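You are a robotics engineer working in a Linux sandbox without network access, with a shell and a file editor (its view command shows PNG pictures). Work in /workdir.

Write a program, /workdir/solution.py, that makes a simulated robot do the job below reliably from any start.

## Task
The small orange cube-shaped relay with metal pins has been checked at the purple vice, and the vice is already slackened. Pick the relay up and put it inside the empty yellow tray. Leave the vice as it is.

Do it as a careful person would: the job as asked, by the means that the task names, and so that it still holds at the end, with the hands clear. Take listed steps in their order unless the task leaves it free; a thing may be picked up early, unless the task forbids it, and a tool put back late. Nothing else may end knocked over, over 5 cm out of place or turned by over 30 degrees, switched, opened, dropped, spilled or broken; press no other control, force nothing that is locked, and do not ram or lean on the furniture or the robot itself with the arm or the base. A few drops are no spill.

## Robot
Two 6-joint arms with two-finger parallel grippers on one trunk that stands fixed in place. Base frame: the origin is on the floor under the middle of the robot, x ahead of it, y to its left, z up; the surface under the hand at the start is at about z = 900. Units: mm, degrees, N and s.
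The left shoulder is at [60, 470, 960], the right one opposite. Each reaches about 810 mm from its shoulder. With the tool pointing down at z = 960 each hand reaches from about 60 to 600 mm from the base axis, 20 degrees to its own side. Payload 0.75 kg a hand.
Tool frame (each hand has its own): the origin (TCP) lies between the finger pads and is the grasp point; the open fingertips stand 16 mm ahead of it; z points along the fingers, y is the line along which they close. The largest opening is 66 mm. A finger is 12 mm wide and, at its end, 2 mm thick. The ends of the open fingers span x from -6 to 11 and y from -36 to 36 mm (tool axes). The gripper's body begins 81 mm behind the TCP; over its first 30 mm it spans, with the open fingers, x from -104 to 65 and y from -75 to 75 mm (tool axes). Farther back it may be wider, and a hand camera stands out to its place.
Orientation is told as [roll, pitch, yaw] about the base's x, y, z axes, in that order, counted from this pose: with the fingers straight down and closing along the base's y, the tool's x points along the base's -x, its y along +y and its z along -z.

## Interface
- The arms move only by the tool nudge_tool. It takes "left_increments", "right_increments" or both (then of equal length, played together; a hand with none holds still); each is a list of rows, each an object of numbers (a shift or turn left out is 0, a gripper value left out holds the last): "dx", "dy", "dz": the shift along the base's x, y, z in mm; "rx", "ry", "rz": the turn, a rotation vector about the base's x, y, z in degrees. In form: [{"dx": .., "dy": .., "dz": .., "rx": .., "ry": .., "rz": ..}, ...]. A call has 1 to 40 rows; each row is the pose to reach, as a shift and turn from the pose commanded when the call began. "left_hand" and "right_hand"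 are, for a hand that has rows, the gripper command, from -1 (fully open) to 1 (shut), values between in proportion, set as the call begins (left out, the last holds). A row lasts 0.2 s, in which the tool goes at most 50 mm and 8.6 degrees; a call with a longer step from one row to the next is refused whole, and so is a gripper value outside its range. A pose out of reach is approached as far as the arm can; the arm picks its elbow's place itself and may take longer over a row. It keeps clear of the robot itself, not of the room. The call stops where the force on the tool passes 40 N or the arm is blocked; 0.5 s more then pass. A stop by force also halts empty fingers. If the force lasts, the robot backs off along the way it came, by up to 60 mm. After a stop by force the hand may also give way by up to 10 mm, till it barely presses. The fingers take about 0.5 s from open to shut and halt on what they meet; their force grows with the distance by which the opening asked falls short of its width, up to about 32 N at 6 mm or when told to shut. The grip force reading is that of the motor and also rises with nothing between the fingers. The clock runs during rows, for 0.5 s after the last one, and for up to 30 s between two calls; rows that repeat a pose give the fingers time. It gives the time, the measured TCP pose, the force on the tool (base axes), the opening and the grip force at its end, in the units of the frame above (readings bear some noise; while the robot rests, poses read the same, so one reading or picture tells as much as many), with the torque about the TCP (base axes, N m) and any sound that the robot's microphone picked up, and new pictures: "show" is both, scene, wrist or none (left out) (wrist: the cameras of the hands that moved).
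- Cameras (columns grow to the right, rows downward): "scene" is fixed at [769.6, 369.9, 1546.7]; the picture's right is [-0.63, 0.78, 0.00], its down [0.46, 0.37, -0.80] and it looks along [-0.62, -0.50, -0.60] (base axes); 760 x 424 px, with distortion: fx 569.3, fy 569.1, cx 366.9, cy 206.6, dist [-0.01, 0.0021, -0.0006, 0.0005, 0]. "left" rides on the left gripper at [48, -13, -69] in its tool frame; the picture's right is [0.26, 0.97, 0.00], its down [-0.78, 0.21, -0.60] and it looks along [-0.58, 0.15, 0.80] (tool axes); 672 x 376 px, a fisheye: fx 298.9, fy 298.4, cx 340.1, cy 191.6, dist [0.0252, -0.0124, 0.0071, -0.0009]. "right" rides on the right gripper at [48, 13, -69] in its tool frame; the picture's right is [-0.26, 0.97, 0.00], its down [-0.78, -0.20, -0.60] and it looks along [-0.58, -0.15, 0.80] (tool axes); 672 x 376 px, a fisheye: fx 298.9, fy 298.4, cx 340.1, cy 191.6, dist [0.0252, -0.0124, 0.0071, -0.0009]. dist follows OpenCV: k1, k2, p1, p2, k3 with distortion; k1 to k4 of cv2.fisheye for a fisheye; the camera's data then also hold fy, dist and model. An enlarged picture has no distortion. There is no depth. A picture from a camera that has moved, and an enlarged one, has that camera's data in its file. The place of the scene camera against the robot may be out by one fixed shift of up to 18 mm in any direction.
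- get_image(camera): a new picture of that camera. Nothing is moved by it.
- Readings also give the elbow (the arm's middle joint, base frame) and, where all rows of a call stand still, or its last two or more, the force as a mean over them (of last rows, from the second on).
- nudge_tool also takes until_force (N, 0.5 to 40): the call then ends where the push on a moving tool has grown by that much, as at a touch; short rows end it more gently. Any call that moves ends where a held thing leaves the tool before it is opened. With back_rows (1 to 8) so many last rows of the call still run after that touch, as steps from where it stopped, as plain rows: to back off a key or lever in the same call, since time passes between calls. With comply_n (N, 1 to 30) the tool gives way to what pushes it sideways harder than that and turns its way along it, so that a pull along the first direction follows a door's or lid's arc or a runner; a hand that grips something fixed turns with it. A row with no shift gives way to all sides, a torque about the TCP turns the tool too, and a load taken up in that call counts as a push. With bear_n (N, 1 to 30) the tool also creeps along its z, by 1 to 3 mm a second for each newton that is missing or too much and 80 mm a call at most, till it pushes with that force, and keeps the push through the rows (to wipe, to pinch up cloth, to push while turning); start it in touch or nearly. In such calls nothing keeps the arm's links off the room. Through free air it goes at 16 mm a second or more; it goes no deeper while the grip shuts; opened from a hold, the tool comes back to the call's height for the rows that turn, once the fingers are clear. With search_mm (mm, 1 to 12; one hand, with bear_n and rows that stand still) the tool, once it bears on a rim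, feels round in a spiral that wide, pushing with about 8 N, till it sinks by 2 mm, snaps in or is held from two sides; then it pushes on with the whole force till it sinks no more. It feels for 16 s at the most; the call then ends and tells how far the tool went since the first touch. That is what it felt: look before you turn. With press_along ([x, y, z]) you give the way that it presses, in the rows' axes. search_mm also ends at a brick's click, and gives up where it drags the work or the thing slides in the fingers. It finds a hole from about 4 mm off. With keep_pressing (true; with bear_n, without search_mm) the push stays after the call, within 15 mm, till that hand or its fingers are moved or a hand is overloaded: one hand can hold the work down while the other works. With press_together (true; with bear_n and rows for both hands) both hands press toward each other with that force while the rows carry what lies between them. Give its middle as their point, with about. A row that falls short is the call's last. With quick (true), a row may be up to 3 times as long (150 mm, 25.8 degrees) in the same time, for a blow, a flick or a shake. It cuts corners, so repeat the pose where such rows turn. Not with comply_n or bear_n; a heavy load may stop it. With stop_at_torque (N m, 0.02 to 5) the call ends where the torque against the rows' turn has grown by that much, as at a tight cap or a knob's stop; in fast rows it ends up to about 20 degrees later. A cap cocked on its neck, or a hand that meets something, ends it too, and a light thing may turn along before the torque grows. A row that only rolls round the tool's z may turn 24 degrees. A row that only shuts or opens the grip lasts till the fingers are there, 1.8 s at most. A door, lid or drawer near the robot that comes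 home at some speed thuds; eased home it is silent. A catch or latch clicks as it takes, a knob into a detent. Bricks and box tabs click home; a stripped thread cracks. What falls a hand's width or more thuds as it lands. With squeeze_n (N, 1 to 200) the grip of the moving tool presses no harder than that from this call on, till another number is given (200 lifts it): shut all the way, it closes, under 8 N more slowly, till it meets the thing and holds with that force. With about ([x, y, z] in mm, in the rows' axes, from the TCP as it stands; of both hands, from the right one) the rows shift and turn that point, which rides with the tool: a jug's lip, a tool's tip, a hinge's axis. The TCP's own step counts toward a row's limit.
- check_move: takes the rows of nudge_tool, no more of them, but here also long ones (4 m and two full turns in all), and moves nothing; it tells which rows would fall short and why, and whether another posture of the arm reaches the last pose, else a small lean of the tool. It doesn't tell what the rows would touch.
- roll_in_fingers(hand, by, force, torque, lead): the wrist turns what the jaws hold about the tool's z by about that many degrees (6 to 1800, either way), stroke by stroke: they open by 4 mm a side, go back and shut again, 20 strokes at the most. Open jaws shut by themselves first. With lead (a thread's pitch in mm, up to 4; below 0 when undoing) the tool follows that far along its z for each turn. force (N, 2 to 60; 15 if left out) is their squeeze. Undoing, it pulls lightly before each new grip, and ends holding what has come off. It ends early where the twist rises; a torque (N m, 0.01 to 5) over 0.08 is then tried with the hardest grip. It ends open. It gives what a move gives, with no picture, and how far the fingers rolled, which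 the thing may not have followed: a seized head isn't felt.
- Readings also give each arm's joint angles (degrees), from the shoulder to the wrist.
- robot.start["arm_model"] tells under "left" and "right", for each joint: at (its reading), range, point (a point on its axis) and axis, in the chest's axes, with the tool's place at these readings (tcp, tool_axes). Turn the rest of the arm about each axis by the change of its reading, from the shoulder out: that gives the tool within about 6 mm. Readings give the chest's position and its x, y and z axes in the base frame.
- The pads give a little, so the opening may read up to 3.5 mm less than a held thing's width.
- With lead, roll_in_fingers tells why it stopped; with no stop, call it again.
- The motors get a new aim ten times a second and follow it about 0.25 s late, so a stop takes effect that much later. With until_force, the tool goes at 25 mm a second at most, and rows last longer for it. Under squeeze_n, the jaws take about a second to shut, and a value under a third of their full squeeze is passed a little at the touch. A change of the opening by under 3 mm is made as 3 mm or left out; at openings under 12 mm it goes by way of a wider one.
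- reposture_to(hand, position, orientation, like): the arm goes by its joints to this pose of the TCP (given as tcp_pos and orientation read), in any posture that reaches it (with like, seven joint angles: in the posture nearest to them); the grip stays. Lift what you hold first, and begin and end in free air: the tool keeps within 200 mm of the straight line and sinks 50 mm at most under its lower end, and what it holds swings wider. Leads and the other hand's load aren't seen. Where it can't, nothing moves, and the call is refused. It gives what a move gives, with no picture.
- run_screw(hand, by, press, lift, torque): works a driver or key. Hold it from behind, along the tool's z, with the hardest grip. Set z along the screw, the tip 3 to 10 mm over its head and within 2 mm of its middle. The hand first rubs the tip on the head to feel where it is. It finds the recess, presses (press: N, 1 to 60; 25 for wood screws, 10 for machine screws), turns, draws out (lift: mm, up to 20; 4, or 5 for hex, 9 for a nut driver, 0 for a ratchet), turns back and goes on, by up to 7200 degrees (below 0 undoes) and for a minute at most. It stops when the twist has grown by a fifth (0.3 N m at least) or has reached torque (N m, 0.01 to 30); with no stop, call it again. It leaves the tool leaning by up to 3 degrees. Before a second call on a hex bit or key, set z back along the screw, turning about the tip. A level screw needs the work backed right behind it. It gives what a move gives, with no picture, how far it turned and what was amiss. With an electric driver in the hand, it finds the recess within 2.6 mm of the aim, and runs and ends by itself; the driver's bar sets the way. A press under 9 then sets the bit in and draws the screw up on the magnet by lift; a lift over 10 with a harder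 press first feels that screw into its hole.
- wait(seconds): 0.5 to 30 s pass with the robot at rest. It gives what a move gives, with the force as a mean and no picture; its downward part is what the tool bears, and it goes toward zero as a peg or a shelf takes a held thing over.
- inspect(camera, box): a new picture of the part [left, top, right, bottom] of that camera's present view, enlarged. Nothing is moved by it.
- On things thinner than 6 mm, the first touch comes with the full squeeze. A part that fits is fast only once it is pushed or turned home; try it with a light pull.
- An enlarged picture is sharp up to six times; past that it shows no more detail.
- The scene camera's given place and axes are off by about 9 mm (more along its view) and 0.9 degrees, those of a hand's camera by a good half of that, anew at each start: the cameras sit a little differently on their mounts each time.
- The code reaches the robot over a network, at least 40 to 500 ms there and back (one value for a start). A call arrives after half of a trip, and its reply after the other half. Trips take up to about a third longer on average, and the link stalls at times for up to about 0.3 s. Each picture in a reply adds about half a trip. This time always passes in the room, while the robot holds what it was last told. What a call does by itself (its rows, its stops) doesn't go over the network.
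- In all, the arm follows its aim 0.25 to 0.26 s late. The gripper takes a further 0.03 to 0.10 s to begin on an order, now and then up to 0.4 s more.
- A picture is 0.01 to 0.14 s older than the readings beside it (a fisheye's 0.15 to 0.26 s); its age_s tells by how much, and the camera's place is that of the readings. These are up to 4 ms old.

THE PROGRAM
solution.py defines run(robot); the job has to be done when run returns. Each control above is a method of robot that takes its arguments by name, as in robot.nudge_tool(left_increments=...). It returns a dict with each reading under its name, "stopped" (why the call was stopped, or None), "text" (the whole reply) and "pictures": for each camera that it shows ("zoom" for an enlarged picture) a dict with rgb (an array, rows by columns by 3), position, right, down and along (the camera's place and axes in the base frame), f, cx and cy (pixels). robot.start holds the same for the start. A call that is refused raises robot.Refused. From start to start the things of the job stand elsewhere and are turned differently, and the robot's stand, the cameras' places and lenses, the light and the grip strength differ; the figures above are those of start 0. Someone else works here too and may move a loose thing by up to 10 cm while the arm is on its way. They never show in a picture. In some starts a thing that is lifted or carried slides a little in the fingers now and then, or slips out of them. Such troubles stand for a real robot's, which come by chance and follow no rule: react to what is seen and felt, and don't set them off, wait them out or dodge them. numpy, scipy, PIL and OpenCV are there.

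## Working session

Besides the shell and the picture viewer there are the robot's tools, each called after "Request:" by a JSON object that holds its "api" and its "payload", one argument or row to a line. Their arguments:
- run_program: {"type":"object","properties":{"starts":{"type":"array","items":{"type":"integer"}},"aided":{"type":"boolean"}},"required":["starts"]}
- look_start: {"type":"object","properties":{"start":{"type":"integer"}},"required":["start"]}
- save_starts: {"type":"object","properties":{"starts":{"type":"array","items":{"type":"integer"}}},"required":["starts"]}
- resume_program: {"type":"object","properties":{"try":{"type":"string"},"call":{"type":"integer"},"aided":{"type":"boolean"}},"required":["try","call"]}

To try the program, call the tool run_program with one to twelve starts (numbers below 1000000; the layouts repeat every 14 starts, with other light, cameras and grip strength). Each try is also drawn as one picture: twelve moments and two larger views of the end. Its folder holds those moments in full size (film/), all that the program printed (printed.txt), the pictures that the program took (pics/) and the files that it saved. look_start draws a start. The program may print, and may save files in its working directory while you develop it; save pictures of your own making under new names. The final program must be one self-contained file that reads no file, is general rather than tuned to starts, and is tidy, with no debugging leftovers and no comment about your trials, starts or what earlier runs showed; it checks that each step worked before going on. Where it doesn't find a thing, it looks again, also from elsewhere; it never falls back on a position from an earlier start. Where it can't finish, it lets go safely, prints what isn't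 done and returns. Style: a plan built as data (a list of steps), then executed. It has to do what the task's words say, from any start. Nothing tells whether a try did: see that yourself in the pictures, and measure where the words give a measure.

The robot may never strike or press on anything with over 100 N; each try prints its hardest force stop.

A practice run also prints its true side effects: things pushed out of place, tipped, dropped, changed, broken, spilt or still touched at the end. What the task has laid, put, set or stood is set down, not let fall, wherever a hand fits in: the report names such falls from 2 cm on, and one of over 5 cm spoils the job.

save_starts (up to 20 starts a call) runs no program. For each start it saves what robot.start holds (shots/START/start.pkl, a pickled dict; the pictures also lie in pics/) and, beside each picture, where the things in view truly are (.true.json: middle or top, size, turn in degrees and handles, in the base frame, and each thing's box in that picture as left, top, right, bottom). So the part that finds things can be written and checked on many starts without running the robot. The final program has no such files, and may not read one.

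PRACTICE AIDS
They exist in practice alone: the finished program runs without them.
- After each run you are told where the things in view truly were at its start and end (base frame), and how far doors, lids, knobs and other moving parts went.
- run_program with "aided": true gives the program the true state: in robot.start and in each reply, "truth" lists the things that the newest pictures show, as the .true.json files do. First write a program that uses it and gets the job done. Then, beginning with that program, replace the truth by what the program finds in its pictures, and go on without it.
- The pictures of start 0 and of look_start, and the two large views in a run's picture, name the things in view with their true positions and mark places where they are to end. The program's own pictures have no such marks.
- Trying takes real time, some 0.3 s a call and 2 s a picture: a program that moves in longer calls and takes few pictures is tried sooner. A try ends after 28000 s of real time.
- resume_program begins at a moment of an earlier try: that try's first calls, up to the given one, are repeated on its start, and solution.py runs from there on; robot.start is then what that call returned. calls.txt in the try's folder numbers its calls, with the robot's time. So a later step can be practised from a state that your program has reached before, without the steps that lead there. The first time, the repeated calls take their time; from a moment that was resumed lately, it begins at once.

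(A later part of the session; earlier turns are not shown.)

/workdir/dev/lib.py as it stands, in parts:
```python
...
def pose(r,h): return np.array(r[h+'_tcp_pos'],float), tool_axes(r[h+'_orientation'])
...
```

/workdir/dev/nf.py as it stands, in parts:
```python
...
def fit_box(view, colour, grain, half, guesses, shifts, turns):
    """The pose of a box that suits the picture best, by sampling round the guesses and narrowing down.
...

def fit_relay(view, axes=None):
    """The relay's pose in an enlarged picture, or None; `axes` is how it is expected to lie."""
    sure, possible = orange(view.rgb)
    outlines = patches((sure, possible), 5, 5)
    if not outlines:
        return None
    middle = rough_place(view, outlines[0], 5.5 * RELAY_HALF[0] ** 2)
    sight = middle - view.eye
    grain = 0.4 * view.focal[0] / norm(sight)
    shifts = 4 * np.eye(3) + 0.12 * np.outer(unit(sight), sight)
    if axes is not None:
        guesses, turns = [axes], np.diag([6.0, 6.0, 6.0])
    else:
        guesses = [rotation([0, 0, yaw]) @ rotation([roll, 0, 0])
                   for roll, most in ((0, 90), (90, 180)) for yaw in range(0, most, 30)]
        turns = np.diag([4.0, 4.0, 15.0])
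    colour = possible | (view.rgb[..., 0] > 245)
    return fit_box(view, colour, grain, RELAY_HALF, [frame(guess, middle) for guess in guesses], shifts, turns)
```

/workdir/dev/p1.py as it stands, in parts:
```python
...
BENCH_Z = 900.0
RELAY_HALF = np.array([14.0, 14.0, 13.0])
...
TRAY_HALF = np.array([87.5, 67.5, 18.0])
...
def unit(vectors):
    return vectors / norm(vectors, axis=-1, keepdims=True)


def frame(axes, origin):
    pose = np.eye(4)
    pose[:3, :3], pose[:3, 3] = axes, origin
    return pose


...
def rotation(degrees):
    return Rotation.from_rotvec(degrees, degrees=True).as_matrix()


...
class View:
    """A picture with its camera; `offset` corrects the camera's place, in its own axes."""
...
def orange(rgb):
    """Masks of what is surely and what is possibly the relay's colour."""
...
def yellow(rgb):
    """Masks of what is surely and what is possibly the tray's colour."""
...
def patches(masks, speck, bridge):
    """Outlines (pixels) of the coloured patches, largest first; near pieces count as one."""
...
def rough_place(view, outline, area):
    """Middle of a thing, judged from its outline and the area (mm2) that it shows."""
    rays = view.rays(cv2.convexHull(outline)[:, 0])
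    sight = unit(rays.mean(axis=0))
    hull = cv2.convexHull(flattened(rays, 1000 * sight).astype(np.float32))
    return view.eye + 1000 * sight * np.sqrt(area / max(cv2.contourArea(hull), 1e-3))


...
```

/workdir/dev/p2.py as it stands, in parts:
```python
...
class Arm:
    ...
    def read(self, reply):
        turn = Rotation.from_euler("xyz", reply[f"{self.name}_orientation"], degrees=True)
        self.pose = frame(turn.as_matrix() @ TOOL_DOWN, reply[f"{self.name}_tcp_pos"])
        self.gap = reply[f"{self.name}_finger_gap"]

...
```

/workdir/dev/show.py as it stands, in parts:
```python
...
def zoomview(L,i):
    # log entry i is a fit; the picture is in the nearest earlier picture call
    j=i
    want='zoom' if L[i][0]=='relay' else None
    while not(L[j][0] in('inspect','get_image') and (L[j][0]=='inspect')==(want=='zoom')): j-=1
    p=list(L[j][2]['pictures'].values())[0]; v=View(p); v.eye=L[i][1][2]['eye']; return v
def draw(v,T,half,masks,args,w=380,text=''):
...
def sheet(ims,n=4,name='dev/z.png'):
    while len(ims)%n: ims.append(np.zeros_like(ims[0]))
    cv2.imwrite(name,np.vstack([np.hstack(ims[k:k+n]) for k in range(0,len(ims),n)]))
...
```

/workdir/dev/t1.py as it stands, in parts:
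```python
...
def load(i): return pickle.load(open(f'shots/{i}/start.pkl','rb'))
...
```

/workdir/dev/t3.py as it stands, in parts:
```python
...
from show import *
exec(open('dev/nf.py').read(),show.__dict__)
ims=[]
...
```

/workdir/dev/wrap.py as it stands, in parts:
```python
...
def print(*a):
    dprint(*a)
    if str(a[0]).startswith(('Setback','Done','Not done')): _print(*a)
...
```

View /workdir/dev/z.png

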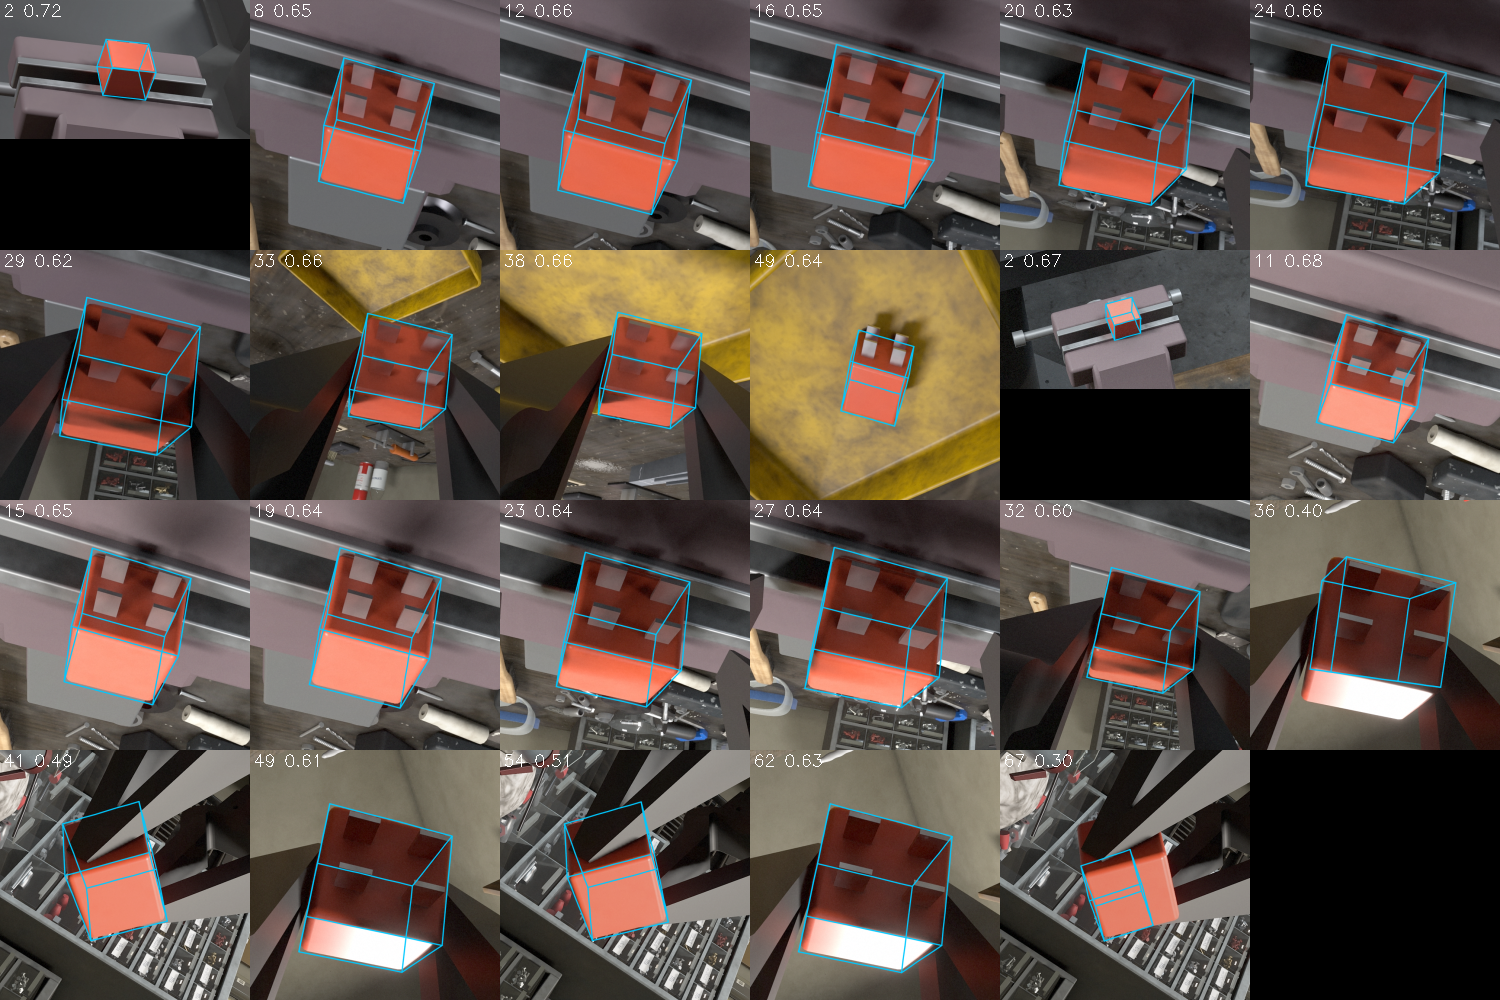

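```bash
cd /workdir && cat dev/t1.py && python3 - <<'E'
s=open('dev/nf.py').read()
a=s.index('def fit_relay')
s=s[:a]+'''def fit_relay(view, axes=None):
    """The relay's pose in an enlarged picture, or None; `axes` is how it is expected to lie."""
    sure, possible = orange(view.rgb)
    outlines = patches((sure, possible), 5, 5)
    if not outlines:
        return None
    sight = rough_place(view, outlines[0], RELAY_AREA) - view.eye
    if axes is None:
        turns = np.diag([4.0, 4.0, 15.0])
        guesses = [frame(rotation([0, 0, yaw]) @ rotation([roll, 0, 0]), view.eye + sight)
                   for roll, most in ((0, 90), (90, 180)) for yaw in range(0, most, 30)]
    else:
        turns = np.diag([7.0, 7.0, 7.0])
        guesses = [frame(axes, view.eye + share * sight) for share in (1.1, 1.0, 0.9, 0.8, 0.7)]
    fit = fit_box(view, possible | (view.rgb[..., 0] > 245), 0.4 * view.focal[0] / norm(sight),
                  RELAY_HALF, guesses, 4 * np.eye(3) + 0.1 * np.outer(unit(sight), sight), turns)
    return fit


def fit_tray(view):
    """The tray's pose in a picture, or None."""
    sure, possible = yellow(view.rgb)
    fits = []
    for outline in patches((sure, possible), 3, 15)[:3]:
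        rays = view.rays(outline)
        if len(outline) < 120 or rays[:, 2].max() > -0.1:
            continue
        spots = view.eye + rays * (BENCH_Z + TRAY_HALF[2] - view.eye[2]) / rays[:, 2:]
        (x, y), sides, _ = cv2.minAreaRect(spots[:, :2].astype(np.float32))
        if not 1.5 * TRAY_HALF[1] < max(sides) < 4 * TRAY_HALF[0]:
            continue
        middle = np.array([x, y, BENCH_Z + TRAY_HALF[2]])
        tilt = 3.0 if view.fisheye else 0.7
        fits.append(fit_box(view, possible, max(1.0, 1.5 * view.focal[0] / norm(middle - view.eye)), TRAY_HALF,
                            [frame(rotation([0, 0, yaw]), middle) for yaw in range(0, 180, 30)],
                            np.diag([15.0, 15.0, 12.0]), np.diag([tilt, tilt, 15.0])))
    return max(fits, key=lambda fit: fit.score) if fits else None
RELAY_AREA = 5.5 * RELAY_HALF[0] ** 2
'''
open('dev/nf.py','w').write(s)
E
cat > dev/t4.py <<'E'
import sys,time,json,glob
sys.path.insert(0,'dev')
import show
from show import *
from multiprocessing import Pool
exec(open('dev/nf.py').read(),show.__dict__)
def one(i):
    st=pickle.load(open(f'shots/{i}/start.pkl','rb')); v=View(st['pictures']['scene'])
    tr=json.load(open(glob.glob(f'shots/{i}/**/*scene.true.json',recursive=True)[0]))
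    f=show.fit_tray(v)
    return i,f,tr
if __name__=='__main__':
  for i,f,tr in Pool(4).map(one,range(0,60)):
    if i==0: print(str(tr)[:600])
    things=tr if isinstance(tr,list) else tr.get('things',tr)
    t=[x for x in things if 'tray' in x['name'] and 'yellow' in x['name']]
    if f is None or not t: print(i,f,len(t)); continue
    t=t[0]; c=np.array(t.get('middle',t.get('centre',t.get('center'))))
    print(i,f'{f.score:.2f}',(f.pose[:3,3]-c).round(0),round((np.degrees(np.arctan2(f.pose[1,0],f.pose[0,0]))-t.get('turn',0)+90)%180-90),end=' | ')
E
nproc; python3 - <<'E'
import json,glob
print(open(glob.glob('/workdir/shots/0/**/*scene.true.json',recursive=True)[0]).read()[:900])
E
```

```text
import sys,time,json,pickle; sys.path.insert(0,'dev')
exec(open('dev/p1.py').read())
def load(i): return pickle.load(open(f'shots/{i}/start.pkl','rb'))
def truth(i,c,name):
    for t in json.load(open(f'shots/{i}/pics/000_{c}.true.json'))['things']:
        if t['name']==name: return t
_fb=fit_box; last=[]
def fit_box(*a):
    f=_fb(*a); last.append(f); return f
for i in range(60):
    s=load(i); v=View(s['pictures']['scene']); t0=time.time(); last.clear(); T=fit_tray(v); dt=time.time()-t0
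    t=truth(i,'scene','yellow parts tray'); r=truth(i,'scene','relay'); b=min(last,key=lambda f:f.cost)
    c=[rough_place(v,o,5.5*14**2)-r['centre'] for o in patches(orange(v.rgb),2,5)]
    print(i,None if T is None else ((T[:3,3]-t['centre']).round().astype(int).tolist(), round((np.degrees(np.arctan2(T[1,1],T[0,1]))-t['yaw']+90)%180-90)),'%.2f %.2f %.1fs'%(b.agreeing,b.covered,dt),[int(norm(x)) for x in c])
2
{"time_s": 0.0, "things": [{"name": "relay", "centre": [282.0, 230.0, 1064.0], "size": [28.0, 36.0, 26.0], "yaw": -90.0, "tilt": 0, "foot_top_z": [1051.0, 1077.0], "box": [522, 280, 558, 319]}, {"name": "yellow parts tray", "centre": [402.0, -33.0, 918.0], "size": [135.0, 175.0, 36.0], "yaw": -85.0, "tilt": 0, "foot_top_z": [900.0, 936.0], "box": [226, 272, 381, 411]}, {"name": "vice jaw", "centre": [311.0, 225.0, 977.0], "moves": "slides", "axis": [-1.0, 0.0, 0.0], "now": 12.0, "shut_open": [0.0, 80.0], "box": [487, 266, 599, 380]}, {"name": "vice screw bar", "centre": [200.0, 225.0, 952.0], "handles": [[196.0, 225.0, 952.0]], "moves": "turns", "axis": [-1.0, 0.0, 0.0], "pivot": [222.0, 225.0, 952.0], "now": 720.0, "shut_open": [0.0, 200.0], "box": [483, 279, 629, 362]}, {"name": "long screw", "centre": [345.0, 357.0, 903.0], "size": [55.0, 9.0, 8.0], "yaw": -32.0, "tilt": 2, "foot_top_
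```

```bash
cd /workdir && cat > dev/t4.py <<'E'
import sys,time,json,glob
sys.path.insert(0,'dev')
import show
from show import *
exec(open('dev/nf.py').read(),show.__dict__)
def truth(i,c,name):
    for t in json.load(open(f'shots/{i}/pics/000_{c}.true.json'))['things']:
        if t['name']==name: return t
ims=[]
for i in range(60):
    st=pickle.load(open(f'shots/{i}/start.pkl','rb')); v=View(st['pictures']['scene'])
    f=show.fit_tray(v); t=truth(i,'scene','yellow parts tray')
    if f is None: print(i,None); continue
    T=f.pose
    print(i,f'{f.score:.2f}',(T[:3,3]-t['centre']).round().astype(int).tolist(), round((np.degrees(np.arctan2(T[1,1],T[0,1]))-t['yaw']+90)%180-90),end=' | ')
print()
for d in sys.argv[1:]:
    L=pickle.load(open(f'runs/{d}/log.pkl','rb'))
    for i,e in enumerate(L):
        if e[0]=='tray':
            v=zoomview(L,i); t=time.time(); f=show.fit_tray(v); t=time.time()-t
            print(d,i,f'{f.score:.2f} {t:.1f}s',f.pose[:3,3].round(1),e[2] is not None and e[2][:3,3].round(1))
            ims.append(draw(v,f.pose,TRAY_HALF,lambda r:(np.zeros(r.shape[:2],bool),)*2,(5,5),w=500,text=f'{i} {f.score:.2f}')[:290])
sheet(ims,3)
E
python3 dev/t4.py 006_start2 006_start12
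```

```text
0 0.64 [7, 4, 13] 1 | 1 0.69 [10, 1, -7] 0 | 2 0.69 [19, 18, 2] -1 | 3 0.70 [-13, 5, 17] -1 | 4 0.66 [-19, -1, -16] 0 | 5 0.67 [2, -5, 13] 0 | 6 0.72 [-6, 12, 4] 1 | 7 0.74 [-4, -8, 3] 1 | 8 0.77 [2, 11, 4] 0 | 9 0.75 [-6, -8, 6] 2 | 10 0.74 [7, -10, -1] 0 | 11 0.74 [23, -15, 9] -1 | 12 0.74 [-7, -15, 9] 1 | 13 0.67 [-23, -30, -3] -1 | 14 0.78 [-3, 0, 4] 1 | 15 0.67 [-12, 14, 18] -1 | 16 0.64 [13, -2, -2] 1 | 17 0.71 [-15, -2, 10] -1 | 18 0.73 [-4, 9, 4] 0 | 19 0.71 [-20, 3, 0] 0 | 20 0.68 [-11, 4, 7] 1 | 21 0.71 [2, -12, 5] -1 | 22 0.68 [7, -5, 1] 1 | 23 0.74 [9, 2, -14] 1 | 24 0.73 [9, 5, -1] 0 | 25 0.77 [-21, 12, -4] 0 | 26 0.74 [-10, 1, -7] 1 | 27 0.71 [8, 38, 5] 1 | 28 0.70 [-1, 4, 10] 0 | 29 0.69 [3, 8, -1] -1 | 30 0.68 [3, 5, 0] 0 | 31 0.73 [-8, 9, -1] -2 | 32 0.68 [2, 5, 20] 0 | 33 0.64 [1, -1, 5] 0 | 34 0.59 [-3, 6, 4] 1 | 35 0.74 [-1, -5, 5] 0 | 36 0.66 [-8, -9, 16] 1 | 37 0.71 [2, -8, -3] 0 | 38 0.69 [-11, 9, 12] 0 | 39 0.69 [-4, 3, -4] 1 | 40 0.73 [0, -16, -8] 1 | 41 0.66 [-13, -15, 6] 2 | 42 0.70 [8, 16, 14] 1 | 43 0.68 [5, -13, 14] 0 | 44 0.75 [0, -1, -14] 0 | 45 0.63 [15, -1, 8] -1 | 46 0.72 [-37, -19, -6] -1 | 47 0.74 [-7, -1, 2] 1 | 48 0.61 [-2, 22, 12] 0 | 49 0.69 [-10, 8, 0] 1 | 50 0.75 [2, 5, -6] 1 | 51 0.71 [0, -6, 2] 1 | 52 0.71 [1, 7, 7] 0 | 53 0.73 [2, 3, 12] -1 | 54 0.67 [-1, -37, -12] 1 | 55 0.76 [22, 0, 0] 1 | 56 0.75 [-7, 5, 5] -1 | 57 0.62 [-2, -5, 13] 1 | 58 0.72 [6, -1, -4] 0 | 59 0.73 [10, 2, -3] -1 | 
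006_start2 4 0.69 1.3s [385.1 -79.9 920.3] [381.2 -80.2 916.8]
006_start2 34 0.52 1.5s [371.4 -82.7 904.2] [370.8 -82.1 905.3]
006_start2 39 0.34 1.6s [372.8 -88.  911.1] False
006_start2 47 0.56 1.7s [370.9 -80.1 906. ] [372.4 -79.8 906. ]
006_start12 4 0.74 1.0s [ 584.5 -171.8  926.7] [ 585.1 -171.9  929.9]
```

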